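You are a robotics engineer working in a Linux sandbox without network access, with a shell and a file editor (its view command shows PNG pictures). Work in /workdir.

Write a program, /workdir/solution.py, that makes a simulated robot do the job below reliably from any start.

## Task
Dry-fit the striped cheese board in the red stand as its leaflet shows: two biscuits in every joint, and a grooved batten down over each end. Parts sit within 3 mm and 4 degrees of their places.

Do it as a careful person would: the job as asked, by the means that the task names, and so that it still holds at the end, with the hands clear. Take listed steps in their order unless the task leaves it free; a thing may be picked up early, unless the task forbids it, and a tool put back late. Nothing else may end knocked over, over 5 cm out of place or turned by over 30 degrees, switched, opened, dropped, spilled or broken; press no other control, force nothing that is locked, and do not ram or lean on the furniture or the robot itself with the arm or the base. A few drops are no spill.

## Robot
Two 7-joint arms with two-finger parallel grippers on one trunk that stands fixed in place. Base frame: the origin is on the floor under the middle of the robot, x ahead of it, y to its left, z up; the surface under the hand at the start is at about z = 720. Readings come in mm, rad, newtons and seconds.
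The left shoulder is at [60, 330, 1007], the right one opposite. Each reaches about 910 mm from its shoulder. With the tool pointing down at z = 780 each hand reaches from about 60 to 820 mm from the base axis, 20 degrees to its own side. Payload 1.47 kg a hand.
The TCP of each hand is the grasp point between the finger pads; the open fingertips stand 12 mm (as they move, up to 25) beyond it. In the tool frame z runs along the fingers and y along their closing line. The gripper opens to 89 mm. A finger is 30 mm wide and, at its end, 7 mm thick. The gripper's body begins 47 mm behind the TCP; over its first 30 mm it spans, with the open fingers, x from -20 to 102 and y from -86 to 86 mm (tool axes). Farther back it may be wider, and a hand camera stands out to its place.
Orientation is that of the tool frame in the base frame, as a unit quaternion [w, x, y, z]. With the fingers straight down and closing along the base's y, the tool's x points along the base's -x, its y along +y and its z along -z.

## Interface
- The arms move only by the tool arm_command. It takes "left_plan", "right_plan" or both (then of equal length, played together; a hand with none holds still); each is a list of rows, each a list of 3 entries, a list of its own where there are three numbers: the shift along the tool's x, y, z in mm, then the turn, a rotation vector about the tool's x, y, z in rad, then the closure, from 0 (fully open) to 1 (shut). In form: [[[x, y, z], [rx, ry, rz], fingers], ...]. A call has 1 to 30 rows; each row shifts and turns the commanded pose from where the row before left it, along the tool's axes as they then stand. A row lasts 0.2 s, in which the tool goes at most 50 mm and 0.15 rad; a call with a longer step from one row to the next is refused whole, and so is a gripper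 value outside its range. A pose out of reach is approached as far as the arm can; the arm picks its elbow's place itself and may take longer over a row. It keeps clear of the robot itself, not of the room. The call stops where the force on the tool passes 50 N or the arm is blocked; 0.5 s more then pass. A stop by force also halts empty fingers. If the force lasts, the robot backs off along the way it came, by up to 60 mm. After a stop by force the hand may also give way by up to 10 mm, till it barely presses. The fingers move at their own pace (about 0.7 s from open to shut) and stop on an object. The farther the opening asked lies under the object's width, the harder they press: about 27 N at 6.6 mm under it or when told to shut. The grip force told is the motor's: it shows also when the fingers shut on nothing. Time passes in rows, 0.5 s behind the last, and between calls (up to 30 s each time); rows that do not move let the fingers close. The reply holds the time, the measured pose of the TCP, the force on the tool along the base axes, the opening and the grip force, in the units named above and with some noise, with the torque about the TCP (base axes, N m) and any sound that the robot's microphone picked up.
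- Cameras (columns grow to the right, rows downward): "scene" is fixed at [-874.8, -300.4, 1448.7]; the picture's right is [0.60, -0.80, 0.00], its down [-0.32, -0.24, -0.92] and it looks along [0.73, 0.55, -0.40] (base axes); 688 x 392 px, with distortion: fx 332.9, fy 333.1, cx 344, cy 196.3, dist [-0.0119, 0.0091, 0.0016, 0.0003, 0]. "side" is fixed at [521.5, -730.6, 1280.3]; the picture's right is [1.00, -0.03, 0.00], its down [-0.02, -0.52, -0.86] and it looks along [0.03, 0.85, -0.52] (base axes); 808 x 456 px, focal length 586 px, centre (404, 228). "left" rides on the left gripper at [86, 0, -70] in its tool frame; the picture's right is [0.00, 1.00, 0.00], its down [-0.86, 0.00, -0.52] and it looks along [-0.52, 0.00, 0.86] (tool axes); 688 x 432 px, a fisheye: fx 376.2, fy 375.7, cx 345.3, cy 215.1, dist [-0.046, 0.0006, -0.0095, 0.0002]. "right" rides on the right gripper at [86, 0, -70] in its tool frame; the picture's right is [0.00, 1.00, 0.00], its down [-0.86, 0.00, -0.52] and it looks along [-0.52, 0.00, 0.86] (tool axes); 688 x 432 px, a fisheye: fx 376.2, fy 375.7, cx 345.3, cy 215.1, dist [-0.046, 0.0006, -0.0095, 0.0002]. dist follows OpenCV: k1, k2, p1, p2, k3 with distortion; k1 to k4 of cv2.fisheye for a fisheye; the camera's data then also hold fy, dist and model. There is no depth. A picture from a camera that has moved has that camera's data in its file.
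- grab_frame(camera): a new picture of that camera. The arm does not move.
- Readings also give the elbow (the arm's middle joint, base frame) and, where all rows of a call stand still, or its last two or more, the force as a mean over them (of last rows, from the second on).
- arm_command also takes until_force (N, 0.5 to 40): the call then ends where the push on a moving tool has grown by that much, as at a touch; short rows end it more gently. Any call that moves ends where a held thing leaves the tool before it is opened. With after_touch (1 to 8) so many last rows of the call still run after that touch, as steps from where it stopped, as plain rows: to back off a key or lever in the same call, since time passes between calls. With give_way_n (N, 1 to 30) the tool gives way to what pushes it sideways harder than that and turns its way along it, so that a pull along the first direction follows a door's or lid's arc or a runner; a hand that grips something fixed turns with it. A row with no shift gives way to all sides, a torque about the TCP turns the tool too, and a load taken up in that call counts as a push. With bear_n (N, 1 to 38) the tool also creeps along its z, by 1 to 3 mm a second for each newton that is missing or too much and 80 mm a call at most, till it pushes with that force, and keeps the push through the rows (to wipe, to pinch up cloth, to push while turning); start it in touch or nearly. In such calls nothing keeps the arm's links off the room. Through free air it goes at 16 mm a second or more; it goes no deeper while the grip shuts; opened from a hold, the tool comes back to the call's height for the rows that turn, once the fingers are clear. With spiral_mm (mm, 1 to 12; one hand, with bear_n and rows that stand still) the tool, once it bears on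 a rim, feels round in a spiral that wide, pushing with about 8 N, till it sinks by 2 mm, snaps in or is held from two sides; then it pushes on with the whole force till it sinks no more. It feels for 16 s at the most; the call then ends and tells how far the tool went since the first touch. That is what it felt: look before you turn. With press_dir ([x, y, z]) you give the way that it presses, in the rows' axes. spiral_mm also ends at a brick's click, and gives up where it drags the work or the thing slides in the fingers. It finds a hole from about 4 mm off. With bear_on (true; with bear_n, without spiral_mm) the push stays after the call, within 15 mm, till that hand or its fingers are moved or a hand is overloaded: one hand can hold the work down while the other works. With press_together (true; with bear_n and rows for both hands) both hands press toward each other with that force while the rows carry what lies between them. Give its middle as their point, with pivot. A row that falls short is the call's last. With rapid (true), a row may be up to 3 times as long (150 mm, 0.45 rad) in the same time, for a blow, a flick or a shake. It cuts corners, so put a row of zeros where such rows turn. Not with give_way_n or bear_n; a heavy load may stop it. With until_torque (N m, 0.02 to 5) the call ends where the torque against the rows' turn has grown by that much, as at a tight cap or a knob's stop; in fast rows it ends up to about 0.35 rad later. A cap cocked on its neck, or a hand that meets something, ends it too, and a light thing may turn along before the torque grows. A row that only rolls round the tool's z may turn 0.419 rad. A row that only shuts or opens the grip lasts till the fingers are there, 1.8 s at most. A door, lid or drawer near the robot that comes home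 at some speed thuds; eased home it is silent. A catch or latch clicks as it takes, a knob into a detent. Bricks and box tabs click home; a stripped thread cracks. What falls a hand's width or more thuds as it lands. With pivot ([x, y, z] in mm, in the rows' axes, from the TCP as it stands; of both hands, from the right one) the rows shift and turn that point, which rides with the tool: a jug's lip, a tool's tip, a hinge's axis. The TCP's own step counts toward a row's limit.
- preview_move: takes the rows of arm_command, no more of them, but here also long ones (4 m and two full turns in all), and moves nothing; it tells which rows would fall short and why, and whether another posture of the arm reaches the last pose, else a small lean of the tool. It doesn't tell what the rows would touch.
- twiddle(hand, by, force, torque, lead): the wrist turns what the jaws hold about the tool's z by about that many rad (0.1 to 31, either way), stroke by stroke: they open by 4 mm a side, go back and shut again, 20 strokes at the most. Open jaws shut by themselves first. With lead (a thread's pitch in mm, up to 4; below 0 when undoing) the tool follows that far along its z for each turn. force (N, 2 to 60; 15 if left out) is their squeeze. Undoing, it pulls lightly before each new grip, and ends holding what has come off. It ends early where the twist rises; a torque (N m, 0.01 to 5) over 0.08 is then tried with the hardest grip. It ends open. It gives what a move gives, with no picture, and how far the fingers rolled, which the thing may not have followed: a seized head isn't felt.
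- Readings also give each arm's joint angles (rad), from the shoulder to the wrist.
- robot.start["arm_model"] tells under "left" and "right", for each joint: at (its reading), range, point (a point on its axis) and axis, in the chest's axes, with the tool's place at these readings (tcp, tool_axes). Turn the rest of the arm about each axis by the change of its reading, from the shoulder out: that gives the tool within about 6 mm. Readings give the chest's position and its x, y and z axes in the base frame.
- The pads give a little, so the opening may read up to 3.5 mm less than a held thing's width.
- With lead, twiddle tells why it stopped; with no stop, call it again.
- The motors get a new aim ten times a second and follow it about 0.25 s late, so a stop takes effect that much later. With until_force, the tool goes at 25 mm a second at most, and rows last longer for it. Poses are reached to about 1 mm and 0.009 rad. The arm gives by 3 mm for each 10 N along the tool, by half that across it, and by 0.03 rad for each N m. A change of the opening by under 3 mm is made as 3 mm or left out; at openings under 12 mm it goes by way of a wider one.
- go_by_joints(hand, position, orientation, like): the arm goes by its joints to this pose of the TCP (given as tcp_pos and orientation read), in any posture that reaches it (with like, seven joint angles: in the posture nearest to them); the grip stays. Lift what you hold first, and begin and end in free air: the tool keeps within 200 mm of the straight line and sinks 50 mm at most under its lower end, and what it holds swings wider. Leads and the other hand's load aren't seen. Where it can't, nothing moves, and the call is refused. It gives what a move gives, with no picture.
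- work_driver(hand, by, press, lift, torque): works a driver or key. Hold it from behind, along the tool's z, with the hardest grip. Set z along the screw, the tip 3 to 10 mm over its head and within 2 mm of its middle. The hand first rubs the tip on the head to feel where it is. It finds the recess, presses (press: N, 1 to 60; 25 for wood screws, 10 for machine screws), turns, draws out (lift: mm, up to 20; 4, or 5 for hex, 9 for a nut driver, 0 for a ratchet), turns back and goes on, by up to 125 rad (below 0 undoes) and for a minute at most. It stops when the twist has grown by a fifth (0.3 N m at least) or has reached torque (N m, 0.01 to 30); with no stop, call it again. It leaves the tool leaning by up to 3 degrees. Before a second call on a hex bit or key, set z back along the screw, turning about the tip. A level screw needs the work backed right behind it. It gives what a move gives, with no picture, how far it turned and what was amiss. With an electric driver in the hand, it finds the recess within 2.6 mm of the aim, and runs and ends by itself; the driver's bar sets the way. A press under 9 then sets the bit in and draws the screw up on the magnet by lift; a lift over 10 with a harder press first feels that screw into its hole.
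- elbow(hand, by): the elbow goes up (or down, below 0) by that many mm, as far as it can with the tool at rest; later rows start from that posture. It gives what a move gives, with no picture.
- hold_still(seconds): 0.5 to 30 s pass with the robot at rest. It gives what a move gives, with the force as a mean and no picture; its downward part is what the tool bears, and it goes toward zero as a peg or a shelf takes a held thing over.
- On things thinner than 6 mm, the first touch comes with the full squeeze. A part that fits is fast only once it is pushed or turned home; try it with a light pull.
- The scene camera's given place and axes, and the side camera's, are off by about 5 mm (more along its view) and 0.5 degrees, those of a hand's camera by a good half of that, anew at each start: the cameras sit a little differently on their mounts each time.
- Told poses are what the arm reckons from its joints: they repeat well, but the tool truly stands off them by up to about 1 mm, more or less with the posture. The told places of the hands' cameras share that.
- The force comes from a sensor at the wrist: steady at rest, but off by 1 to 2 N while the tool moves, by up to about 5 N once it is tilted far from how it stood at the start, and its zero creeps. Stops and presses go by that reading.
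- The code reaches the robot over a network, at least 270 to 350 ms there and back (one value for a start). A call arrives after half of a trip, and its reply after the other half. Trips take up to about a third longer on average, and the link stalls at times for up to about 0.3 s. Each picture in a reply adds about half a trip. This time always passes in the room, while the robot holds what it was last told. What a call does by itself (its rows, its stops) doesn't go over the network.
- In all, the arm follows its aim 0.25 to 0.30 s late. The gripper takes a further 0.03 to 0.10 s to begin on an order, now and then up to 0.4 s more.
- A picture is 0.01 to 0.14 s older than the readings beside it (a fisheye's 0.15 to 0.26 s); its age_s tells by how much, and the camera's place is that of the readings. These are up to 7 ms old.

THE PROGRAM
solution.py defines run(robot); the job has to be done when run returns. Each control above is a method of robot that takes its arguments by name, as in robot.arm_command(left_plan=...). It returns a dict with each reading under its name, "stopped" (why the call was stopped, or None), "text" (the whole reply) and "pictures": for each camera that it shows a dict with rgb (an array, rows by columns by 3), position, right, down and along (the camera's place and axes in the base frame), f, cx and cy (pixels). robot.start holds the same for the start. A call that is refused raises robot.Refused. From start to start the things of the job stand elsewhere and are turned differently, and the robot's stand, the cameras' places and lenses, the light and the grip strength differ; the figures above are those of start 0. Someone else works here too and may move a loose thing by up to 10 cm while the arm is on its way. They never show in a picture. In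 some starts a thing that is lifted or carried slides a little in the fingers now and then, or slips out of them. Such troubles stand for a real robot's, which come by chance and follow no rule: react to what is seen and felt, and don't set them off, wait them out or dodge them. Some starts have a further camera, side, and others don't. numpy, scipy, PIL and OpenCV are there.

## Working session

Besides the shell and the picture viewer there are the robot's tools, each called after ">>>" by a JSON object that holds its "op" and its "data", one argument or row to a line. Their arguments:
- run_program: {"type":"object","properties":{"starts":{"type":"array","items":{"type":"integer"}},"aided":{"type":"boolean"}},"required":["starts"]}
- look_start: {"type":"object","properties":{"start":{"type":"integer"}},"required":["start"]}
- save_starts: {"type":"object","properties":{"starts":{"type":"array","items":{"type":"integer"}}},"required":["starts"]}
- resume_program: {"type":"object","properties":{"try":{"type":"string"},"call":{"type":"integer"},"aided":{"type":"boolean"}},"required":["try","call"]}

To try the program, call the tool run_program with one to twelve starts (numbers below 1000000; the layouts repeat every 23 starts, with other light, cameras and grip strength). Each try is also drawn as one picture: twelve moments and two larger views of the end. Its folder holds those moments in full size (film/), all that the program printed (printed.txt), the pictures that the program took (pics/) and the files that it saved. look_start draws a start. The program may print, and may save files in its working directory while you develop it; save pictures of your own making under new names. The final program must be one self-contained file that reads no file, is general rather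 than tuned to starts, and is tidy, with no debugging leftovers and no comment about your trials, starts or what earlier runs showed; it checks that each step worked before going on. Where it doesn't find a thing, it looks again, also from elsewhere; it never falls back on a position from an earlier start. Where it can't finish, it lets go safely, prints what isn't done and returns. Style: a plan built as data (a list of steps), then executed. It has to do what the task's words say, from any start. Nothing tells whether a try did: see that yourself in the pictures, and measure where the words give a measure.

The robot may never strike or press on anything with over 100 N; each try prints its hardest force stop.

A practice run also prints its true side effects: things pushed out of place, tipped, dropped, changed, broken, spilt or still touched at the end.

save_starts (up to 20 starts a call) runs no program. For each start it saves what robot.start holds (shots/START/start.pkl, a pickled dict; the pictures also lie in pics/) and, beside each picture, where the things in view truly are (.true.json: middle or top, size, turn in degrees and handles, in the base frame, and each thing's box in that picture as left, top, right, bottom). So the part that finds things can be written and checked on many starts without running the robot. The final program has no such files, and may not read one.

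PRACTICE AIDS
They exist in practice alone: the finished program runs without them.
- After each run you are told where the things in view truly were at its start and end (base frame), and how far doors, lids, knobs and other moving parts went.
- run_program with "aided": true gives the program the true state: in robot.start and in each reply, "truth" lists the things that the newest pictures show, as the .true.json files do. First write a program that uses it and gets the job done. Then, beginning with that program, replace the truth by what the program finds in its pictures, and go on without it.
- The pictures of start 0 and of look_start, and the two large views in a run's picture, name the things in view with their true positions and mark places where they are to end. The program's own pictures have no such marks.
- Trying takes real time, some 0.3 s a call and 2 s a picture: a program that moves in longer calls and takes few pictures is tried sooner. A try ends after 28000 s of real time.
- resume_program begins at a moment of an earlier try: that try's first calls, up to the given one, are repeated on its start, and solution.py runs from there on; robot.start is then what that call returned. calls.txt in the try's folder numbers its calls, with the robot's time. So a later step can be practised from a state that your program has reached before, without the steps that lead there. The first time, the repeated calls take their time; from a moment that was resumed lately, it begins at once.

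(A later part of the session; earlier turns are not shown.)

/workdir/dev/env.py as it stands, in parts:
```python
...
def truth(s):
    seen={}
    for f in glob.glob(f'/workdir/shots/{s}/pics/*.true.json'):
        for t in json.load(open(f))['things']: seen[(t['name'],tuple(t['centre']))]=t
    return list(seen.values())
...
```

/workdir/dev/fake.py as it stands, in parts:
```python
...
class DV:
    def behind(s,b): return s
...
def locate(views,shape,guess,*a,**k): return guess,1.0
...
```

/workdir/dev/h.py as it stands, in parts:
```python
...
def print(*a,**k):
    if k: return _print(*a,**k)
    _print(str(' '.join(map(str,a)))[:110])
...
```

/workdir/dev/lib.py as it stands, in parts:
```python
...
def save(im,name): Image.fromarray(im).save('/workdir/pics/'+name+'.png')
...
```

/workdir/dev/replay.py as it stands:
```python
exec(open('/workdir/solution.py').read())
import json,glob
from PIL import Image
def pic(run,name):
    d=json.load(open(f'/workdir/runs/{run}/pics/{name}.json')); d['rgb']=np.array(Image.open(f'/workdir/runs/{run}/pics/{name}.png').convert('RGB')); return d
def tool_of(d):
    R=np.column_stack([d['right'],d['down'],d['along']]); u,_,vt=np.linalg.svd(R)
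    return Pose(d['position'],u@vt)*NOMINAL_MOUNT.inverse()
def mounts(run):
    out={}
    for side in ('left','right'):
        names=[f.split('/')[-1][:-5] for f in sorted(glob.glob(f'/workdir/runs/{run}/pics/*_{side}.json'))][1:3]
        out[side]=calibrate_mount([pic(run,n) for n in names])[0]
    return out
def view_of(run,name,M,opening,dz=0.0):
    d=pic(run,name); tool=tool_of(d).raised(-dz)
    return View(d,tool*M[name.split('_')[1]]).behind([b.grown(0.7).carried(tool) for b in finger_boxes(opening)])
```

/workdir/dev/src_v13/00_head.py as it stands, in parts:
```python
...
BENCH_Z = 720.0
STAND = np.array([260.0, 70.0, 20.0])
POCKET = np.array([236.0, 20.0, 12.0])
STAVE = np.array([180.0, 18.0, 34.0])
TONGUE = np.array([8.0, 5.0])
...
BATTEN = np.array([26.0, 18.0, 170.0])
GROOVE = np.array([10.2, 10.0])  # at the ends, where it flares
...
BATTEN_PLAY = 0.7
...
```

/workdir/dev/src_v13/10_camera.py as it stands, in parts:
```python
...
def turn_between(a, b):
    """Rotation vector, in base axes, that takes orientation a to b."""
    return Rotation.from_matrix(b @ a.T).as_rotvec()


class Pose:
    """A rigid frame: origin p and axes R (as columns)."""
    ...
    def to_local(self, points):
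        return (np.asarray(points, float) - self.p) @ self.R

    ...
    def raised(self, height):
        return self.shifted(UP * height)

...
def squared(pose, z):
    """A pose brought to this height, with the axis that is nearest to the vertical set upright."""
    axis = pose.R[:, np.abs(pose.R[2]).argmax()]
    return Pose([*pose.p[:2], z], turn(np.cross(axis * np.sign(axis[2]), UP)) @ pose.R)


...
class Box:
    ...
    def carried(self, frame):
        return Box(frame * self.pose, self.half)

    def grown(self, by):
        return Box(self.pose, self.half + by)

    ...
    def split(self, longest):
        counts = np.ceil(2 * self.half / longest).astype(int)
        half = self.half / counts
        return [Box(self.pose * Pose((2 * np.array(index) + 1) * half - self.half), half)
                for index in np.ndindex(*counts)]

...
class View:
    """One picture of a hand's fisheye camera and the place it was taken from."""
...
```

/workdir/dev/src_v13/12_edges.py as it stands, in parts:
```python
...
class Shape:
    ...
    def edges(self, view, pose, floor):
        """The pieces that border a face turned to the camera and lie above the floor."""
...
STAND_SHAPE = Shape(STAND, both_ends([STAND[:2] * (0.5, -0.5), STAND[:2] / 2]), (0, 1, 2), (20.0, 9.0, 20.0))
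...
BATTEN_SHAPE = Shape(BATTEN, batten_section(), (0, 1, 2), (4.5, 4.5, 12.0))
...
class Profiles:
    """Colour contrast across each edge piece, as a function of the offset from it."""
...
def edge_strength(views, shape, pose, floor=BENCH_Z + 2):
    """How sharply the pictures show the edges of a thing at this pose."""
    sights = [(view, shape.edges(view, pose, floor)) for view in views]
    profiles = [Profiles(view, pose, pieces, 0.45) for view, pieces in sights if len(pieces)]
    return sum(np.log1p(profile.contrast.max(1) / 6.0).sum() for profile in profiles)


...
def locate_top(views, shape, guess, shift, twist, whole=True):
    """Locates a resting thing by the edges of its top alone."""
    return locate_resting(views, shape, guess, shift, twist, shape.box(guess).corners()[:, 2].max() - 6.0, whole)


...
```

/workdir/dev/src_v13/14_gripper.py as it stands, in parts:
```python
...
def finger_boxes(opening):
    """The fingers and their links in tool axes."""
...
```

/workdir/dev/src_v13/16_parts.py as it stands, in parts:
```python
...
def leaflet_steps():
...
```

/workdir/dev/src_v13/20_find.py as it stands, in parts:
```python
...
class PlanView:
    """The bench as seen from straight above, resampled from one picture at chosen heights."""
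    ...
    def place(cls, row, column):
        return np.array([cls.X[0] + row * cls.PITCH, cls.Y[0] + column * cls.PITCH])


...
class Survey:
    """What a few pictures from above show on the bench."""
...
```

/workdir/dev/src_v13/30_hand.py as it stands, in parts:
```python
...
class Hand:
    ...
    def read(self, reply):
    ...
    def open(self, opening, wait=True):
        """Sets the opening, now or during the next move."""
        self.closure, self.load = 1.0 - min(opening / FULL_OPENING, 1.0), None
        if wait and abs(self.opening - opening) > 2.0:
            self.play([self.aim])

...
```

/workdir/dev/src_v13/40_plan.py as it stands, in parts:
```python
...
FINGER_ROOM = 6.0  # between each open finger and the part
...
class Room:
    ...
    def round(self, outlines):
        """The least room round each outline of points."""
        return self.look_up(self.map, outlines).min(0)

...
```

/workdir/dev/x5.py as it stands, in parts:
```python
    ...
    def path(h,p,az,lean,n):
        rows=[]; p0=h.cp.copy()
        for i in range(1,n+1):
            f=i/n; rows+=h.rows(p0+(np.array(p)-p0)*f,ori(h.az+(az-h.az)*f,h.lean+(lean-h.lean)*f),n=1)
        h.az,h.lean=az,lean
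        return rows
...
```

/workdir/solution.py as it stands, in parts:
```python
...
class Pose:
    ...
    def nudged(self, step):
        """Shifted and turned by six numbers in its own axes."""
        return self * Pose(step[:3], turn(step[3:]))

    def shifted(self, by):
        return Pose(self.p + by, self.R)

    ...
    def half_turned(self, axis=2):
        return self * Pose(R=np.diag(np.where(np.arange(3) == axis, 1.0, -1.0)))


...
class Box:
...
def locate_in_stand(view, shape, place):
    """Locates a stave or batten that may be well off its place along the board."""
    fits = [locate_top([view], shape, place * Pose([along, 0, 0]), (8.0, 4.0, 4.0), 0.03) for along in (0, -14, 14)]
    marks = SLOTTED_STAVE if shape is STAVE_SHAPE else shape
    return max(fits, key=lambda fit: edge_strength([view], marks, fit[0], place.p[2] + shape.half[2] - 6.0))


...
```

```bash
cd /workdir; cat src/30_hand.py
```

```text
# ---------------------------------------------------------------- moving a hand

FINGERS_DOWN = np.diag([1.0, -1.0, -1.0])
ROW_SHIFT, ROW_TURN, MOST_ROWS = 42.0, 0.14, 30
WIDE_BERTH, RUN_UP, CARRY_HEIGHT = 15.0, 45.0, 90.0
REST_POSTURE = np.array([-0.1, 0.0, -0.1, 2.02, 0.0, 0.89, -0.2])  # the upper arm stands upright
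FRESH_POSTURES = np.array([[-0.1, -0.3, -0.1, 2.15, 0.0, 0.89, -0.2], [0.7, -0.4, -0.9, 2.15, -0.3, 0.9, 0.0],
                           [-0.9, -0.4, 0.7, 2.15, 0.3, 0.9, -0.4]])  # elbow up, out and in


class Mishap(Exception):
    """Something went otherwise than planned; the step may be tried again."""


def orientation(azimuth, pitch, lean):
    """Fingers down and the camera toward the azimuth; then pitched sideways, and leant to point under the camera."""
    return Rotation.from_euler("ZXY", [azimuth, pitch, -lean]).as_matrix() @ FINGERS_DOWN


def stance_of(tool, azimuth_near):
    """A tool pose as position, azimuth, pitch and lean."""
    azimuth, pitch, lean = Rotation.from_matrix(tool.R @ FINGERS_DOWN).as_euler("ZXY")
    return np.array([*tool.p, azimuth_near + math.remainder(azimuth - azimuth_near, math.tau), pitch, -lean])


def backed_off(tool, by=RUN_UP):
    return tool * Pose([0, 0, -by])


def between_pads(pose):
    """A pose in tool axes, centred and squared as the closing fingers leave it."""
    across = pose.R[:, np.abs(pose.R[1]).argmax()]
    return Pose(pose.p * [1, 0, 1], turn(np.cross(across * np.sign(across[1]), [0, 1, 0])) @ pose.R)


class Hull:
    """Points over the gripper, at one opening or several, and its load, in tool axes, each with the room it needs."""

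    def __init__(self, openings, load=None):
        groups = [(BODY, 22.0, 6.0), ([load.box] if load else [], 8.0, 1.0)]
        for fingers in map(finger_boxes, np.atleast_1d(openings)):
            groups += [(fingers[:6], 6.0, 1.5), (fingers[6:], 14.0, 4.0)]
        clouds = [(box.points(spacing), room) for boxes, spacing, room in groups for box in boxes]
        self.points = np.concatenate([points for points, _ in clouds])
        self.room = np.concatenate([np.full(len(points), room) for points, room in clouds])


class Hand:
    """One arm with its gripper and camera."""

    def __init__(self, robot, side):
        self.robot, self.side = robot, side
        self.mirror = 1.0 if side == "left" else -1.0
        self.shoulder = SHOULDER * [1, self.mirror, 1]
        self.arm, self.mount, self.bench = Arm(robot.start, side), NOMINAL_MOUNT, None
        self.rest = self.arm.place(REST_POSTURE)[0]
        self.closure, self.load, self.grip_width, self.origin = 0.0, None, 0.0, None
        self.height_error = 0.0  # of the readings
        self.read(robot.start)
        self.aim = self.tool
        self.azimuth = stance_of(self.tool, self.mirror * self.joints[6])[3]

    def read(self, reply):
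        w, x, y, z = reply[self.side + "_orientation"]
        told = Pose(reply[self.side + "_tcp_pos"], Rotation.from_quat([x, y, z, w]).as_matrix())
        self.tool = told.raised(-self.height_error)
        self.force = np.array(reply[self.side + "_ft_force"])
        self.opening = reply[self.side + "_gripper_width"]
        self.joints = np.array(reply[self.side + "_joint angles"])
        self.stopped = reply["stopped"]

    def allow_for(self, height_error):
        self.height_error += height_error
        self.tool, self.aim = self.tool.raised(-height_error), self.aim.raised(-height_error)

    # Room and reach

    def stretch(self, tool):
        wrist = tool.to_local(self.shoulder) + [0, 0, WRIST_BEHIND]
        return math.hypot(math.hypot(wrist[0], wrist[1]) - WRIST_OFFSET, wrist[2])

    def within_reach(self, tool):
        """The pose, drawn in toward the shoulder as far as it has to be."""
        while self.stretch(tool) > MOST_STRETCH:
            inward = (self.shoulder - tool.to_base([0, 0, -WRIST_BEHIND])) * [1, 1, 0.2]
            tool = tool.shifted(2.0 * inward / np.linalg.norm(inward))
        return tool

    def clearance(self, tool, hull, obstacles):
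        """The least room to spare between the bench or an obstacle and the gripper, its load or the forearm."""
        wrist = tool.to_base([0, 0, -WRIST_BEHIND])
        points = np.concatenate([tool.to_base(hull.points), wrist + np.outer([0.1, 0.2, 0.3], self.shoulder - wrist)])
        room = np.concatenate([hull.room, [55.0] * 3])
        least = min(WIDE_BERTH, np.min(points[:, 2] - room) - BENCH_Z)
        for box in obstacles:
            near = np.abs(points - box.pose.p).max(1) < np.linalg.norm(box.half) + room + WIDE_BERTH
            if near.any():
                least = min(least, np.min(box.distance(points[near]) - room[near]))
        return least

    def hull(self):
        """The gripper as it travels. Nothing may get between empty fingers, which may still be opening."""
        widest = max(self.opening, (1.0 - self.closure) * FULL_OPENING)
        return Hull(self.opening if self.load else np.arange(widest, -1.0, -44.0), self.load)

    def boxes(self):
        """The gripper and its load as obstacles for the other hand."""
        load = [self.load.box] if self.load else []
        return [box.carried(self.tool) for box in BODY + finger_boxes(self.opening) + load]

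    # Moves

    def play(self, poses, step=ROW_SHIFT, **options):
        """Takes the tool through the poses. A pose given twice makes it stand still for a row."""
        rows = []
        for pose in poses:
            start, spin = self.aim, Rotation.from_matrix(self.aim.R.T @ pose.R).as_rotvec()
            count = max(1, math.ceil(max(np.linalg.norm(pose.p - start.p) / step, np.linalg.norm(spin) / ROW_TURN)))
            for k in range(1, count + 1):
                rows.append([self.aim.to_local(self.aim.p + (pose.p - start.p) / count).tolist(),
                             (spin / count).tolist(), self.closure])
                self.aim = Pose(start.p + (pose.p - start.p) * k / count, start.R @ turn(spin * k / count))
            self.azimuth = stance_of(pose, self.azimuth)[3]
        for first in range(0, len(rows), MOST_ROWS):
            self.read(self.robot.arm_command(**{self.side + "_plan": rows[first:first + MOST_ROWS]}, **options))
            if self.stopped:
                break
        if self.stopped or self.miss(self.aim) > 5.0:
            self.aim = self.tool
        self.check_load()

    def miss(self, goal):
        """How far the fingers, or the ends of a stave in them, are from where they should be."""
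        return np.linalg.norm(goal.p - self.tool.p) + 60.0 * np.linalg.norm(turn_between(goal.R, self.tool.R))

    def check_load(self):
        if self.load and self.closure == 1.0 and self.opening < 0.5 * self.grip_width:
            name, self.load = self.load.kind.name, None
            raise Mishap(f"the {name} has left the {self.side} hand")

    def routes(self, start, end):
        """Ways between two stances, two poses to a row: straight, or up, across and down at growing heights."""
        ways = [[start, end]]
        for lift in (0, 30, 60, 100, 150, 210):
            height = max(start[2], end[2]) + lift
            ways.append([start, *[np.where(np.arange(6) == 2, height, s) for s in (start, end)], end])
        for way in ways:
            legs = []
            for a, b in zip(way, way[1:]):
                rows = max(np.linalg.norm(b[:3] - a[:3]) / ROW_SHIFT, np.linalg.norm(b[3:] - a[3:]) / ROW_TURN)
                if rows > 1e-3:
                    stances = np.linspace(a, b, 2 * math.ceil(rows * 1.02) + 1)[1:]
                    legs.append([self.within_reach(Pose(s[:3], orientation(*s[3:]))) for s in stances])
            yield legs

    def way(self, start, azimuth, goal, obstacles):
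        """The rows of the lowest way between two poses that gives the obstacles a wide berth."""
        hull = self.hull()
        ends = [(end.p, self.clearance(end, hull, obstacles)) for end in (start, goal)]
        best, best_spare = None, -np.inf
        for legs in self.routes(stance_of(start, azimuth), stance_of(goal, -0.4 * self.mirror)):
            spare = 0.0
            for pose in itertools.chain(*legs):
                wanted = min(WIDE_BERTH, *[room + 0.3 * np.linalg.norm(pose.p - p) for p, room in ends]) - 1.0
                room = self.clearance(pose, hull, obstacles)
                spare = min(spare, room - wanted if room > min(0.0, ends[0][1] - 0.5) else -np.inf)
                if spare <= best_spare:
                    break
            if spare > best_spare:
                best, best_spare = legs, spare
            if spare == 0.0:
                break
        if best is None:
            raise Mishap(f"the {self.side} hand has no clear way")
        return [pose for leg in best for pose in (*leg[1::2], leg[-1])] + [goal]

    def straight(self, *poses):
        """The poses on the straight way from each of these to the next."""
        stances = [stance_of(pose, -0.4 * self.mirror) for pose in poses]
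        return [pose for ends in zip(stances, stances[1:]) for leg in next(self.routes(*ends)) for pose in leg]

    def ease(self, joints, *legs):
        """For each leg of poses that the arm gets through uncramped: whether it would then get back to rest, too."""
        ease = []
        for poses in legs:
            joints = self.arm.follow(joints, poses)
            if joints is None:
                break
            at_rest = self.arm.follow(joints, self.straight(poses[-1], self.rest))
            ease.append(at_rest is not None and at_rest[5] > 0)
        return ease

    def can_take(self, tool, load, obstacles):
        """Whether the hand can bring a load to this pose with ease and with room all round."""
        if self.stretch(tool) > EASY_STRETCH or self.clearance(tool, Hull(STAVE[2], load), obstacles) < WIDE_BERTH:
            return False
        return self.ease(FRESH_POSTURES[0], self.straight(self.rest, tool)) == [True]

    def travel(self, goal, obstacles, then=(), carry=None):
        """Goes to a pose, from which it can then go through further ones, and carry a load on to a last one. Where
        the arm would get cramped, it first takes a fresh posture."""
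        goal = self.within_reach(goal)
        way, fresh = self.way(self.aim, self.azimuth, goal, obstacles), None
        onward = []
        if carry:
            height = max(then[-1].p[2], carry.p[2]) + CARRY_HEIGHT
            onward.append(self.straight(then[-1], *[end.raised(height - end.p[2]) for end in (then[-1], carry)], carry))
        best = self.ease(self.joints, [*way, *then], *onward)
        for posture in FRESH_POSTURES:
            if best < [True] * (1 + len(onward)):
                ease = self.ease(posture, [*self.way(self.arm.place(posture)[0], 0.0, goal, obstacles), *then], *onward)
                best, fresh = (ease, posture) if ease > best else (best, fresh)
        if fresh is not None:
            self.take_posture(fresh, obstacles)
            way = self.way(self.aim, self.azimuth, goal, obstacles)
        self.play(way)
        if self.miss(goal) > 6.0:
            raise Mishap(f"the {self.side} hand did not arrive ({self.stopped or 'out of reach'})")

    def retire(self, obstacles):
        """Goes to its rest. Where it is hemmed in, it first backs out."""
        try:
            way = self.way(self.aim, self.azimuth, self.rest, obstacles)
        except Mishap:
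            self.play([self.within_reach(backed_off(self.aim))], 12.0)
            way = self.way(self.aim, self.azimuth, self.rest, obstacles)
        self.play(way)

    def take_posture(self, joints, obstacles):
        """Unwinds the arm, by way of its rest. If the robot finds no way from there, the arm stays as it is."""
        self.retire(obstacles)
        tool = self.arm.place(joints)[0]
        x, y, z, w = Rotation.from_matrix(tool.R).as_quat().tolist()
        with contextlib.suppress(self.robot.Refused):
            self.read(self.robot.elbow(hand=self.side, by=100.0))
            self.read(self.robot.go_by_joints(hand=self.side, position=tool.raised(self.height_error).p.tolist(),
                                              orientation=[w, x, y, z], like=joints.tolist()))
            self.aim = tool if self.miss(tool) < 5.0 else self.tool
        self.check_load()

    def settle(self, goal, away, tolerance=0.7):
        """Goes to a nearby pose closely. Tiny moves stall in the joints, so each correction backs away first."""
        self.play([goal] * 3)
        for _ in range(2):
            if self.miss(goal) > tolerance:
                self.aim = self.tool
                self.play([goal.shifted(away * 10.0), goal, goal, goal])

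    def feel(self, goal, force, step=4.0):
        """Goes to a pose slowly, and stops at a touch."""
        self.play([goal], step, until_force=force)
        return bool(self.stopped)

    def open(self, opening, wait=True):
        """Sets the opening, now or during the next move."""
        self.closure, self.load = 1.0 - min(opening / FULL_OPENING, 1.0), None
        if wait and abs(self.opening - opening) > 2.0:
            self.play([self.aim])

    def shut(self, part, width):
        """Grips a part, given in the base frame, across this width."""
        self.closure = 1.0
        self.play([self.aim])
        if not -3.5 < self.opening - width < 2.0 or self.opening < 1.5:
            raise Mishap(f"the {self.side} hand did not get the {part.kind.name} (opening {self.opening:.1f})")
        self.load, self.grip_width = Part(part.kind, between_pads(self.tool.inverse() * part.pose)), width

    def held(self):
        return self.load.carried(self.tool)

    # Pictures

    def look_from(self, tool, obstacles, then=(), carry=None):
        """A view from this tool pose, or from as far above it as there is room."""
        hull = self.hull()
        poses = (self.within_reach(tool.raised(height)) for height in range(0, 100, 8))
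        roomy = next((pose for pose in poses if self.clearance(pose, hull, obstacles) > 3.0), tool)
        self.travel(roomy, obstacles, then, carry)
        return self.view()

    def picture(self):
        return self.robot.grab_frame(camera=self.side)["pictures"][self.side]

    def view(self, picture=None, tool=None):
        """A new view, or that of a picture taken earlier from this tool pose."""
        picture, tool = picture or self.picture(), tool or self.tool
        fingers = [box.grown(0.7).carried(tool) for box in finger_boxes(self.opening)]
        return View(picture, tool * self.mount, self.bench).behind(fingers)
```

```bash
cd /workdir; cat > /tmp/r122.py <<'E'
exec(open('/workdir/dev/replay.py').read())
np.set_printoptions(precision=2,suppress=True,linewidth=170)
run='039_start122'; M=mounts(run)
def V(n,op,dz=0,bench=None):
    d=pic(run,n); tool=tool_of(d).raised(-dz)
    return View(d,tool*M[n.split('_')[1]],bench).behind([b.grown(0.7).carried(tool) for b in finger_boxes(op)])
B={'left':PlanView(V('009_left',88.8)).bench,'right':PlanView(V('015_right',88.8)).bench}
views=[V(n,88.8,0,B[n.split('_')[1]]) for n in ('006_left','009_left','013_right','015_right')]
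stand=Survey(views).stand(); print(stand.p,stand.yaw)
DZ={}
for n in ('022_right','026_left'):
    s=n.split('_')[1]
    pose,share=locate([V(n,STAVE[1],0,B[s])],STAND_SHAPE,stand,[8,6,5,0,0,0.015],[3,3,3,.004,.004,.008],BENCH_Z+STAND[2]-6)
    DZ[s]=pose.p[2]-stand.p[2]; stand=squared(pose,stand.p[2]); print(n,stand.p,stand.yaw,DZ,share)
steps=leaflet_steps(); board=[s.part.carried(stand).box for s in steps[:-1]]
ims=[]
for n in "297_right 311_right 313_right 326_right 328_right 340_right 343_right".split():
    v=V(n,BATTEN[1]+2*FINGER_ROOM if n[0]=='3' else 18,DZ['right'],B['right'])
    sp,sh=locate_top([v.behind(board)],STAND_SHAPE,stand,(7.0,4.0,0.0),0.015,whole=False)
    axes=squared(sp,stand.p[2]); place=axes*steps[-2].part.pose
    print(n,'stand',np.round(sp.p,1),round(sh,2))
    for al in (0,-14,14):
        p,s=locate_top([v],BATTEN_SHAPE,place*Pose([al,0,0]),(8.,4.,4.),0.03)
        print('    ',al,np.round(place.to_local(p.p),1),round(s,2),round(edge_strength([v],BATTEN_SHAPE,p,place.p[2]+BATTEN[2]/2-6),1), np.round(p.p,1))
print(BATTEN,FINGER_ROOM,STAND,POCKET,BATTEN_PLAY,GROOVE,TONGUE,STAVE)
E
python3 /tmp/r122.py; sed -n '/^ *[0-9]* .*s /p' runs/039_start122/calls.txt | sed -n 1,3p; grep -n "" runs/039_start122/calls.txt | awk '{print $2,$4}' | awk 'BEGIN{n=0}{print NR,$0}' | sed -n 325,410p | awk '{printf "%s:%s:%s ", $1,$2,substr($3,1,3)}'
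```

```text
[724.03 101.92 730.  ] 1.573923294740826
022_right [725.25 100.54 730.  ] 1.5702771421152053 {'right': np.float64(0.11797879144012313)} 1.0
026_left [724.78 101.41 730.  ] 1.5734807860127349 {'right': np.float64(0.11797879144012313), 'left': np.float64(-1.132059266486408)} 1.0
297_right stand [725.  100.7 730. ] 0.54
     0 [0. 0. 0.] 0.0 0.0 [724.8  -3.  813. ]
     -14 [-14.  -0.  -0.] 0.0 0.0 [724.8 -17.  813. ]
     14 [14.  0.  0.] 0.0 0.0 [724.8  11.  813. ]
311_right stand [725.3 100.8 729.6] 1.0
     0 [1.6 0.7 0.3] 1.0 63.5 [724.7  -1.3 813.3]
     -14 [-13.8   1.1  -0.3] 0.25 29.8 [724.3 -16.7 812.7]
     14 [17.9  0.4 -0.4] 0.5 34.5 [725.   15.  812.6]
313_right stand [724.8 100.8 729.4] 1.0
     0 [ 1.9  0.1 -0.6] 1.0 53.3 [724.9  -1.  812.4]
     -14 [-13.9  -0.2  -1.2] 0.36 19.6 [725.3 -16.8 811.8]
     14 [17.9 -0.3 -0.9] 0.5 30.1 [725.2  15.  812.1]
326_right stand [725.4 100.2 729.5] 1.0
     0 [ 0.2 -0.2 -0.8] 1.0 61.8 [725.7  -3.4 812.2]
     -14 [-15.8  -0.2  -0.6] 0.38 27.0 [725.7 -19.3 812.4]
     14 [15.8 -0.2 -0.4] 0.5 33.0 [725.7  12.3 812.6]
328_right stand [724.6 100.7 730.2] 1.0
     0 [ 0.3 -1.4 -0.7] 1.0 52.7 [725.7  -2.7 812.3]
     -14 [-15.7  -1.6  -0.3] 0.4 18.8 [725.8 -18.7 812.7]
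     14 [16.  -1.2 -0.4] 0.5 30.4 [725.6  13.  812.6]
340_right stand [725.2 100.6 729.7] 1.0
     0 [ 7.4 -0.6  3.8] 0.94 58.8 [725.8   4.3 816.8]
     -14 [-7.5 -0.3  1.1] 0.4 31.4 [725.5 -10.6 814.1]
     14 [ 7.3 -0.6  4.1] 0.94 58.9 [725.8   4.2 817.1]
343_right stand [724.5 100.9 729.4] 1.0
     0 [ 7.3 -4.1  4.1] 0.83 53.6 [728.2   4.5 817.1]
     -14 [-8.3 -2.7  0.5] 0.25 16.2 [726.8 -11.1 813.5]
     14 [8.6 4.1 1. ] 0.5 33.8 [720.    5.9 814. ]
[ 26.  18. 170.] 6.0 [260.  70.  20.] [236.  20.  12.] 0.7 [10.2 10. ] [8. 5.] [180.  18.  34.]
1 5.7 s arm_command
2 11.6 s arm_command
3 13.7 s arm_command
325:603.5:gra 326:607.9:arm 327:609.1:elb 328:610.8:go_ 329:614.3:arm 330:614.7:gra 331:618.0:arm 332:618.4:gra 333:626.8:arm 334:630.9:arm 335:633.7:arm 336:635.0:arm 337:636.3:arm 338:638.0:arm 339:639.4:arm 340:642.9:arm 341:643.3:gra 342:645.6:arm 343:646.8:elb 344:650.4:go_ 345:653.1:arm 346:653.5:gra 347:656.5:arm 348:658.6:arm 349:659.0:gra 350:661.7:arm 351:662.0:gra 352:668.8:arm 353:669.2:gra 354:671.7:arm 355:672.1:gra 356:674.5:arm 357:676.6:arm 358:677.0:gra 359:680.1:arm 360:680.5:gra 361:696.0:arm 362:699.4:arm 363:699.7:gra 364:702.2:arm 365:702.5:gra 366:705.4:arm 367:705.7:gra 368:709.3:arm 369:709.6:gra 370:720.2:arm 371:729.1:arm 372:734.7:arm 373:737.5:arm 374:739.0:arm 375:740.6:arm 376:742.3:arm 377:743.8:arm 378:748.4:arm 379:748.8:gra 380:751.5:arm 381:751.9:gra 382:755.1:arm 383:757.2:arm 384:757.5:gra 385:760.2:arm 386:760.6:gra 387:768.1:arm 388:768.5:gra 389:771.6:arm 390:771.9:gra 391:775.5:arm 392:778.0:arm 393:778.4:gra 394:780.8:arm 395:781.2:gra 396:794.0:arm 397:795.8:elb 398:798.8:go_ 399:802.8:arm 400:803.1:gra 401:805.6:arm 402:806.0:gra 403:809.5:arm 404:809.8:gra 405:812.8:arm 406:813.1:gra 407:823.9:arm 408:828.2:arm 409:829.6:elb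 410:831.7:go_ 
```

```bash
cd /workdir; cat > /tmp/al.py <<'E'
import glob,os,sys
run=sys.argv[1]; lo,hi=int(sys.argv[2]),int(sys.argv[3])
pics=sorted((os.path.basename(f)[:-4] for f in glob.glob(f'runs/{run}/pics/*.png')),key=lambda n:int(n.split('_')[0]))
pics=[p for p in pics if not p.startswith('000')]
k=0;out=[]
for l in open(f'runs/{run}/calls.txt'):
    n,t,_,c=l.split()[:4]
    if c=='grab_frame': c='['+pics[k]+']'; k+=1
    if lo<=int(n)<=hi: out.append(f'{n}:{t}:{c[:3] if c[0]!="[" else c}')
print(' '.join(out))
E
python3 /tmp/al.py 039_start122 235 305
```

```text
235:425.7:arm 236:427.3:arm 237:432.7:arm 238:433.1:[278_left] 239:435.2:arm 240:436.8:arm 241:440.3:arm 242:441.6:arm 243:442.9:arm 244:444.6:arm 245:444.9:[286_left] 246:449.2:arm 247:453.2:arm 248:453.6:[289_right] 249:456.3:arm 250:456.7:[291_right] 251:460.6:arm 252:461.9:arm 253:463.3:arm 254:466.0:arm 255:466.4:[297_right] 256:468.8:arm 257:470.5:arm 258:472.2:arm 259:479.1:arm 260:480.4:arm 261:481.8:arm 262:483.5:arm 263:485.2:arm 264:488.2:arm 265:489.9:arm 266:491.4:arm 267:492.8:arm 268:493.2:[311_right] 269:495.3:arm 270:495.6:[313_right] 271:497.6:arm 272:501.3:arm 273:502.8:arm 274:503.9:arm 275:505.4:arm 276:507.0:arm 277:508.7:arm 278:510.6:arm 279:512.3:arm 280:513.8:arm 281:515.5:arm 282:515.9:[326_right] 283:518.0:arm 284:518.3:[328_right] 285:520.4:arm 286:524.1:arm 287:525.4:arm 288:526.5:arm 289:528.0:arm 290:529.7:arm 291:531.4:arm 292:533.7:arm 293:534.9:arm 294:536.3:arm 295:537.9:arm 296:538.2:[340_right] 297:540.4:arm 298:540.8:[343_right] 299:542.9:arm 300:544.4:arm 301:548.1:arm 302:548.5:[347_right] 303:551.2:arm 304:551.5:[349_right] 305:554.7:arm
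```

```bash
cd /workdir; cat >> /tmp/r122.py <<'E'
rng=np.random.default_rng(0)
print('---')
for n in "311_right 313_right 326_right 328_right".split():
    out=[]
    for k in range(8):
        d=pic(run,n); tool=tool_of(d).raised(-DZ['right']).nudged(np.r_[rng.normal(0,.3,3),rng.normal(0,.001,3)])
        v=View(d,tool*M['right'],B['right']).behind([b.grown(0.7).carried(tool) for b in finger_boxes(30+rng.normal(0,1))])
        bb=[Box(b.pose.shifted([rng.normal(0,.5),rng.normal(0,1),0]),b.half) for b in board]
        sp,sh=locate_top([v.behind(bb)],STAND_SHAPE,stand,(7.0,4.0,0.0),0.015,whole=False)
        place=squared(sp,stand.p[2])*steps[-2].part.pose
        if k%2: place=place.half_turned(0)
        p,s=locate_in_stand(v,BATTEN_SHAPE,place)
        out.append(f'{sp.p[1]:.1f}/{(p.p-place.p)[1]:.1f}/{s:.2f}')
    print(n,' '.join(out))
E
python3 /tmp/r122.py | sed -n '/---/,$p'; grep -n "def squared" -A10 src/*.py; grep -n "def plan_fitting" -A22 src/40_plan.py; diff <(cat runs/039_start122/solution.py) solution.py | wc -l
```

```text
---
311_right 100.9/1.7/1.00 101.1/1.4/1.00 101.4/1.3/1.00 100.8/1.5/1.00 101.0/1.6/1.00 101.0/1.6/1.00 100.6/1.6/1.00 101.2/1.8/1.00
313_right 97.8/4.8/1.00 100.9/1.8/1.00 100.7/1.7/1.00 100.6/1.9/1.00 101.2/1.6/1.00 101.1/1.8/1.00 101.0/1.7/1.00 101.0/1.7/1.00
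326_right 100.0/0.2/1.00 99.8/0.2/1.00 100.3/0.1/1.00 100.7/0.1/1.00 99.9/0.2/1.00 99.8/0.3/1.00 99.7/0.2/1.00 100.1/0.1/1.00
328_right 100.3/0.4/1.00 100.5/0.3/1.00 100.7/0.4/1.00 100.4/0.3/1.00 100.3/0.3/1.00 101.0/0.0/1.00 100.7/0.2/1.00 101.2/0.1/1.00
src/10_camera.py:57:def squared(pose, z):
src/10_camera.py-58-    """A pose brought to this height, with the axis that is nearest to the vertical set upright."""
src/10_camera.py-59-    axis = pose.R[:, np.abs(pose.R[2]).argmax()]
src/10_camera.py-60-    return Pose([*pose.p[:2], z], turn(np.cross(axis * np.sign(axis[2]), UP)) @ pose.R)
src/10_camera.py-61-
src/10_camera.py-62-
src/10_camera.py-63-@dataclass
src/10_camera.py-64-class Box:
src/10_camera.py-65-    pose: Pose
src/10_camera.py-66-    half: np.ndarray
src/10_camera.py-67-
169:def plan_fitting(hands, part, place, obstacles):
170-    """How one hand brings a part from where it is to its place in the board, if any can."""
171-    grips = fitting_grips(hands, part.kind)
172-    return cheapest_transfer(taking_holds(grips, part), fitting_holds(grips, place), obstacles)
173-
174-
175-class Room:
176-    """How far each place on the bare bench is from anything else."""
177-
178-    def __init__(self, bare, obstacles):
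179-        free = bare & ~np.any([box.distance(PlanView.grid(box.pose.p[2])) < 0 for box in obstacles], axis=0)
180-        self.map = distance_transform_edt(free) * PlanView.PITCH
181-
182-    @staticmethod
183-    def look_up(image, points):
184-        cells = (points[..., :2] - PlanView.place(0, 0)) / PlanView.PITCH
185-        return map_coordinates(image, cells.T, order=0, mode="nearest")
186-
187-    def round(self, outlines):
188-        """The least room round each outline of points."""
189-        return self.look_up(self.map, outlines).min(0)
190-
191-    @functools.cached_property
0
```

```bash
cd /workdir; sed -i '/^rng=np/,$d' /tmp/r122.py; sed -i '/^for n in "297_right/,$d' /tmp/r122.py; cp /tmp/r122.py /tmp/r122base.py; cat >> /tmp/r122.py <<'E'
place=stand*steps[-2].part.pose
vs=[V(n,30,DZ['right'],B['right']) for n in ('340_right','343_right')]
for up in (0,6,12):
    p,s=locate(vs,BATTEN_SHAPE,place.raised(up),[8,4,4,0,0,0],[5,3,5,.03,.05,.02],760)
    print(up,place.to_local(p.p),turn_between(place.R,p.R),s,edge_strength(vs,BATTEN_SHAPE,p,760))
for n in "311_right 313_right 326_right 328_right".split():
    v=V(n,30,DZ['right'],B['right']).behind(board)
    pieces=STAND_SHAPE.edges(v,stand,734); pr=Profiles(v,stand,pieces,7.0)
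    for e in (-1,1):
        w=np.isclose(pieces[:,0,0],e*130)&pr.seen.any(1)
        c=np.log1p(pr.contrast[w]/6).sum(0)
        print(n,e,w.sum(),' '.join(f'{x:.0f}' for x in c[::3]))
print(pr.offsets[::3])
ims=[cv2.resize(pic(run,n)['rgb'][150:350,270:430],None,fx=2.4,fy=2.4,interpolation=cv2.INTER_CUBIC) for n in ('311_right','326_right','340_right')]
ims.append(cv2.resize(pic(run,'343_right')['rgb'][150:350,310:470],None,fx=2.4,fy=2.4,interpolation=cv2.INTER_CUBIC))
Image.fromarray(np.hstack(ims)).save('/workdir/pics/m.png')
E
python3 /tmp/r122.py
```

```text
[724.03 101.92 730.  ] 1.573923294740826
022_right [725.25 100.54 730.  ] 1.5702771421152053 {'right': np.float64(0.11797879144012313)} 1.0
026_left [724.78 101.41 730.  ] 1.5734807860127349 {'right': np.float64(0.11797879144012313), 'left': np.float64(-1.132059266486408)} 1.0
0 [ 3.89 -0.79  4.6 ] [-0.03 -0.    0.01] 0.6875 130.8861
6 [ 0.08 -0.84 11.12] [-0.04 -0.    0.02] 0.8666666666666667 160.54921
12 [ 0.04 -0.85 11.12] [-0.04 -0.    0.01] 0.8666666666666667 160.60815
311_right -1 7 1 1 1 1 1 1 1 1 1 2 2 2 3 5 8 10 11 11 10 7 8 11 11 10 8 6 4 2 2 2 2
311_right 1 3 1 1 0 0 0 1 1 1 2 3 3 4 4 4 4 4 4 3 3 2 2 1 1 1 1 1 1 1 0 0 0
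313_right -1 2 0 0 0 0 0 0 0 0 0 0 0 0 1 2 3 3 4 4 3 2 3 3 4 3 3 2 1 1 0 0 0
313_right 1 3 1 0 0 0 1 1 1 1 2 2 3 4 4 4 4 4 3 3 2 2 1 1 1 0 0 0 0 0 0 0 0
326_right -1 7 1 1 1 1 1 1 1 1 1 1 1 1 1 2 5 7 9 10 11 10 7 7 10 10 10 8 6 4 3 2 2
326_right 1 3 1 0 0 0 1 1 1 2 3 3 4 4 4 4 4 3 3 2 2 1 1 1 1 1 1 1 1 1 1 0 0
328_right -1 2 0 0 0 0 0 0 0 0 0 0 0 1 1 2 3 3 4 4 3 2 3 4 4 3 3 2 1 1 0 0 0
328_right 1 3 1 0 0 0 1 1 1 1 1 2 3 3 4 4 4 4 4 3 3 2 2 1 1 1 0 0 0 0 0 0 0
[-6.9  -6.45 -6.   -5.55 -5.1  -4.65 -4.2  -3.75 -3.3  -2.85 -2.4  -1.95 -1.5  -1.05 -0.6  -0.15  0.3   0.75  1.2   1.65  2.1   2.55  3.    3.45  3.9   4.35  4.8   5.25
  5.7   6.15  6.6 ]
```

View /workdir/pics/m.png

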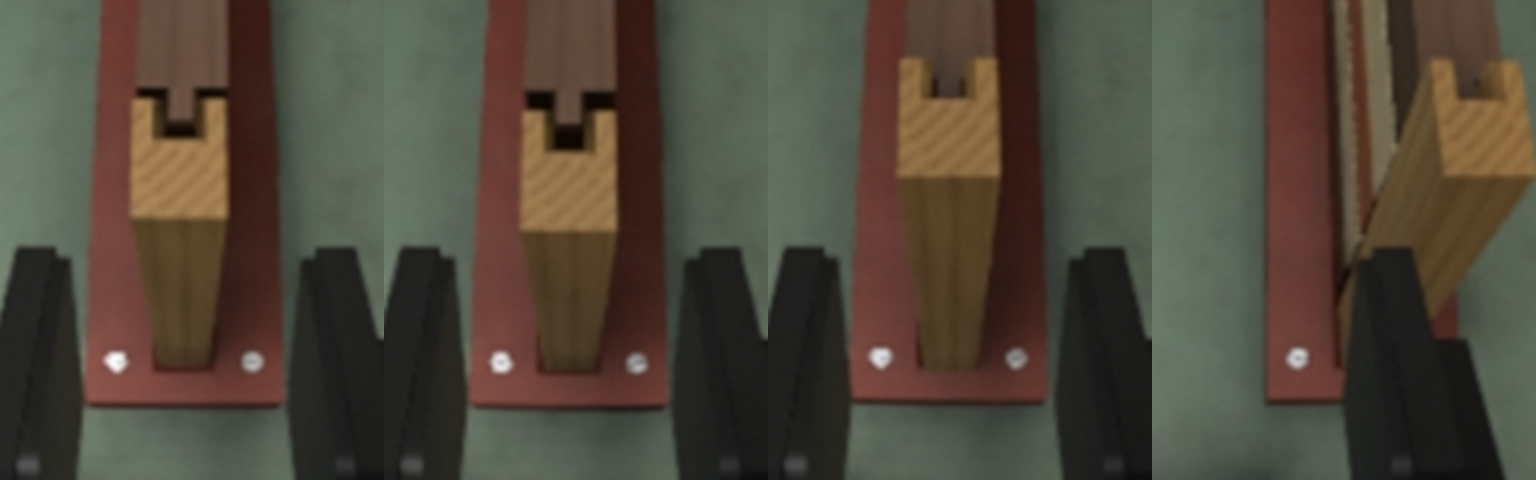

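```bash
cd /workdir; ls -d runs/03[0-6]_* | wc -l; cat dev/h.py | head -90; python3 - <<'E'
import pickle,glob
d=sorted(glob.glob('/workdir/runs/036_*'))[0]
F=pickle.load(open(d+'/fits.pkl','rb')); print(len(F),{k:(type(v).__name__ if k in('clear','hidden') else v) for k,v in F[5].items()})
T=pickle.load(open(d+'/truth.pkl','rb')); k=sorted(T)[5]; print(k,str(T[k])[:600])
E
```

```text
60


# ======== dev harness: logging only
import pickle as _pk, time as _time, traceback as _tb
np.set_printoptions(precision=1,suppress=True,linewidth=200)
_LOG=None; _N={'call':0,'pic':0,'t':0.0,'img':0}; _FITS=[]; _TR={}
def _log(*a):
    print('%4d %6.1f'%(_N['call'],_N['t']),*a,file=_LOG,flush=True)
def _d(pose,ref):
    d=ref.inverse()*pose; return 'd%s r%s'%(d.p,(1000*Rotation.from_matrix(d.R).as_rotvec()).round())
class _Robot:
    def __init__(s,r): s._r=r; s.start=r.start; s.Refused=r.Refused
    def __getattr__(s,name):
        f=getattr(s._r,name)
        def g(**k):
            d=f(**k); _N['call']+=1; _N['t']=d.get('time_s',_N['t'])
            if name=='grab_frame':
                _N['pic']=_N['call']; _N['truth']=d.get('truth'); _TR[_N['call']]=d.get('truth')
            if d.get('stopped') or 'ound' in d['text'] : _log('   !',name,{a:b for a,b in k.items() if 'plan' not in a},str(d.get('stopped'))[:70],[l for l in d['text'].split('\n') if 'ound' in l])
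            return d
        return g
def _wrap(obj,name,after=None,before=None):
    f=obj[name] if isinstance(obj,dict) else getattr(obj,name)
    def g(*a,**k):
        if before: before(*a,**k)
        try: r=f(*a,**k)
        except Mishap as e:
            if not getattr(e,'seen',0): _log('   MISHAP in',name,e); e.seen=1
            raise
        if after: after(r,*a,**k)
        return r
    if isinstance(obj,dict): obj[name]=g
    else: setattr(obj,name,g)
_SH={id(STAND_SHAPE):'stand',id(STAVE_SHAPE):'stave',id(BISCUIT_SHAPE):'biscuit',id(BATTEN_SHAPE):'batten',id(BATTEN_END):'batten',id(BATTEN_RIM):'batten',id(BATTEN_OUTLINE):'batten'}
def _after_locate(r,views,shape,guess,slack,leeway,floor=BENCH_Z+2,whole=True):
    if _N.get('quiet'): return
    v=views[0]
    T=_N.get('truth') or []; T=T.get('things',T) if isinstance(T,dict) else T
    T=sorted([t for t in T if isinstance(t,dict) and _SH[id(shape)] in t.get('name','') and 'centre' in t],key=lambda t:np.linalg.norm(t['centre']-r[0].p))
    tr=' TRUE%s err%s yaw%s tilt%s'%(np.array(T[0]['centre']).astype(int),r[0].p-T[0]['centre'],T[0].get('yaw'),T[0].get('tilt')) if T else ''
    _log('      fit',_SH[id(shape)],'pic',getattr(v,'n',None),_d(r[0],guess),'q%.2f'%r[1],tr)
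    _FITS.append(dict(n=getattr(v,'n',None),cam=(v.camera.p,v.camera.R),clear=cv2.imencode('.png',np.minimum(v.clear/2,255).astype(np.uint8))[1],shape=_SH[id(shape)],guess=(guess.p,guess.R),pose=(r[0].p,r[0].R),q=r[1],slack=slack,leeway=leeway,floor=floor))
_wrap(globals(),'locate',_after_locate)
def _tag(r,h,*a,**k): r.n=_N['pic']
_wrap(Hand,'view',_tag)
def _st(t):
    s=stance_of(t,0); return '%s az%d pi%d le%d'%(s[:3],*np.degrees(s[3:]).round())
_wrap(Hand,'travel',lambda r,h,goal,*a,**k:_log('    travel',h.side,_st(h.tool),'miss %.1f'%h.miss(h.aim),'q',h.joints))
_wrap(Hand,'settle',lambda r,h,goal,*a,**k:_log('    settle',h.tool.p-goal.p,'miss %.1f'%h.miss(goal),'f',h.force))
_wrap(Hand,'feel',lambda r,h,goal,*a,**k:_log('    feel',r,h.tool.p-goal.p,'f',h.force,'w',h.opening))
_wrap(Hand,'shut',lambda r,h,*a,**k:_log('    shut w',h.opening,'f',h.force,'err',h.tool.p-h.aim.p))
_wrap(Hand,'play')
_wrap(Hand,'take_posture',lambda r,h,like,o:_log('    posture',h.side,h.joints,'like',like))
_wrap(Job,'lower',lambda r,*a,**k:_log('   lower -> %.1f'%r))
_wrap(Job,'see_fitted',lambda r,j,*a,**k:_log('   check',r and (r[0].p-r[1].p)@j.stand.R))
_wrap(Job,'check'); _wrap(Job,'put_back',None,lambda j,h:_log('PUTBACK'))
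_wrap(Job,'recover',None,lambda j:_log('RECOVER',j.active.side,_st(j.active.tool),'w',j.active.opening))
_wrap(Job,'take_aim',lambda r,j,hold,step:_log('   aim',(r[0].pose.p-hold.part.pose.p)@j.stand.R,'%.0f'%(1000*turn_between(hold.part.pose.R,r[0].pose.R)[2]),'over %.1f'%r[1]))
_wrap(Job,'fit',None,lambda j,step:_log('STEP',step.name))
_wrap(Job,'set_aside',None,lambda j,part,step:_log('ASIDE',part.kind.name,part.pose.p))
_wrap(Job,'take',None,lambda j,hold:_log('  take',hold.part.kind.name,hold.part.pose.p,'yaw %.1f'%np.degrees(hold.part.pose.yaw),hold.grip.hand.side,'tilt',hold.tilt))
def _true(kind,p):
    T=_N.get('truth') or []; T=T.get('things',T) if isinstance(T,dict) else T
    T=sorted([t for t in T if isinstance(t,dict) and _SH[id(kind.shape)] in t.get('name','') and 'centre' in t],key=lambda t:np.linalg.norm(t['centre']-p))
    return ' TRUE%s err%s yaw%s tilt%s'%(np.array(T[0]['centre']).astype(int),p-T[0]['centre'],T[0].get('yaw'),T[0].get('tilt')) if T else ''
def _pp(part): return '%s %s up%s yaw%d'%(part.kind.name[:8],part.pose.p,part.pose.R[2].round(2).tolist(),np.degrees(part.pose.yaw))+_true(part.kind,part.pose.p)
_ST=[]
def _keep(tag,views,shape,pose,wooden,**k):
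    _ST.append(dict(tag=tag,call=_N['call'],views=[dict(n=v.n,cam=(v.camera.p,v.camera.R),bench=v.bench,clear=cv2.imencode('.png',np.minimum(v.clear/2,255).astype(np.uint8))[1]) for v in views],shape=_SH[id(shape)],pose=pose and (pose.p,pose.R),wooden=[(b.pose.p,b.pose.R,b.half) for b in wooden],**k))
_wrap(StrayWood,'sharpened',lambda r,s,shape,guess:(_keep('sharp',s.raw,shape,r,s.wooden,guess=(guess.p,guess.R)),_log('   sharpened',_d(r,guess),'like %.2f'%s.likeness(shape,r))))
_wrap(globals(),'locate_offered',lambda r,views,shape,exp:(_keep('offer',views,shape,r,[],guess=(exp.p,exp.R)),_log('   offered',_d(r,exp),'%.2f'%mean_edge_strength(views,shape,r))))
_wrap(Job,'drag',lambda r,j,hold,shift:_log('  DRAGGED',shift,_pp(hold.part)))
_swinit=StrayWood.__init__
def _sw(s,views,wooden,*a): _swinit(s,views,wooden,*a); s.raw=views; s.wooden=wooden
StrayWood.__init__=_sw
_wrap(StrayWood,'find',lambda r,s,shape,area:(_keep('find',s.raw,shape,r[0],s.wooden,area=np.packbits(area),q=r[1]),_log('   find',_SH[id(shape)],r[0] and r[0].p,'like %.2f'%r[1])))
_wrap(Job,'study',lambda r,j,part:_log('  STUDIED',_pp(part)))
_wrap(Job,'see_offered',lambda r,j,g,grip:_log('  OFFERED',r,_pp(g.held())))
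_wrap(Job,'take_over',lambda r,j,g,grip:_log('  TAKEN OVER')); _wrap(Job,'retrieve')
_wrap(Job,'set_down',lambda r,*a,**k:_log('  SETDOWN',_pp(r)))
def _sv(r,j):
    _N['quiet']=0; _log('SURVEY stand',j.stand.p,'%.1f'%np.degrees(j.stand.yaw),[(p.kind.name[:3]+'F'*int(p.fallen),p.pose.p.round().tolist(),round(np.degrees(p.pose.yaw))) for p in j.loose])
_wrap(Job,'survey',_sv,lambda j:_N.update(quiet=1))
_run=run
_print=print
def print(*a,**k):
    if k: return _print(*a,**k)
    _print(str(' '.join(map(str,a)))[:110])
def run(robot):
    global _LOG
310 {'n': 28, 'cam': (array([730.62717017,  18.77732643, 908.38026683]), array([[-9.99999475e-01, -1.00431993e-03, -2.04357929e-04],
       [-8.81658569e-04,  9.44632894e-01, -3.28127899e-01],
       [ 5.22588611e-04, -3.28127547e-01, -9.44633283e-01]])), 'clear': 'ndarray', 'shape': 'stave', 'guess': (array([729.94703019,   0.79381647, 770.72204671]), array([[ 1.87942027e-03, -9.99998000e-01,  6.84338971e-04],
       [ 9.99997517e-01,  1.88023792e-03,  1.19612709e-03],
       [-1.19741142e-03,  6.82089246e-04,  9.99999050e-01]])), 'pose': (array([729.84069194,  -5.97579407, 769.70191155]), array([[ 4.46900349e-03, -9.99990003e-01,  1.46859605e-04],
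       [ 9.99989959e-01,  4.46905192e-03,  3.31126449e-04],
       [-3.31779462e-04,  1.45378326e-04,  9.99999934e-01]])), 'q': np.float64(1.0), 'slack': [2, 0.6, 9, 0, 0, 0], 'leeway': [5, 0.5, 3, 0.003, 0.003, 0.005], 'floor': 722.0}
16 None
```

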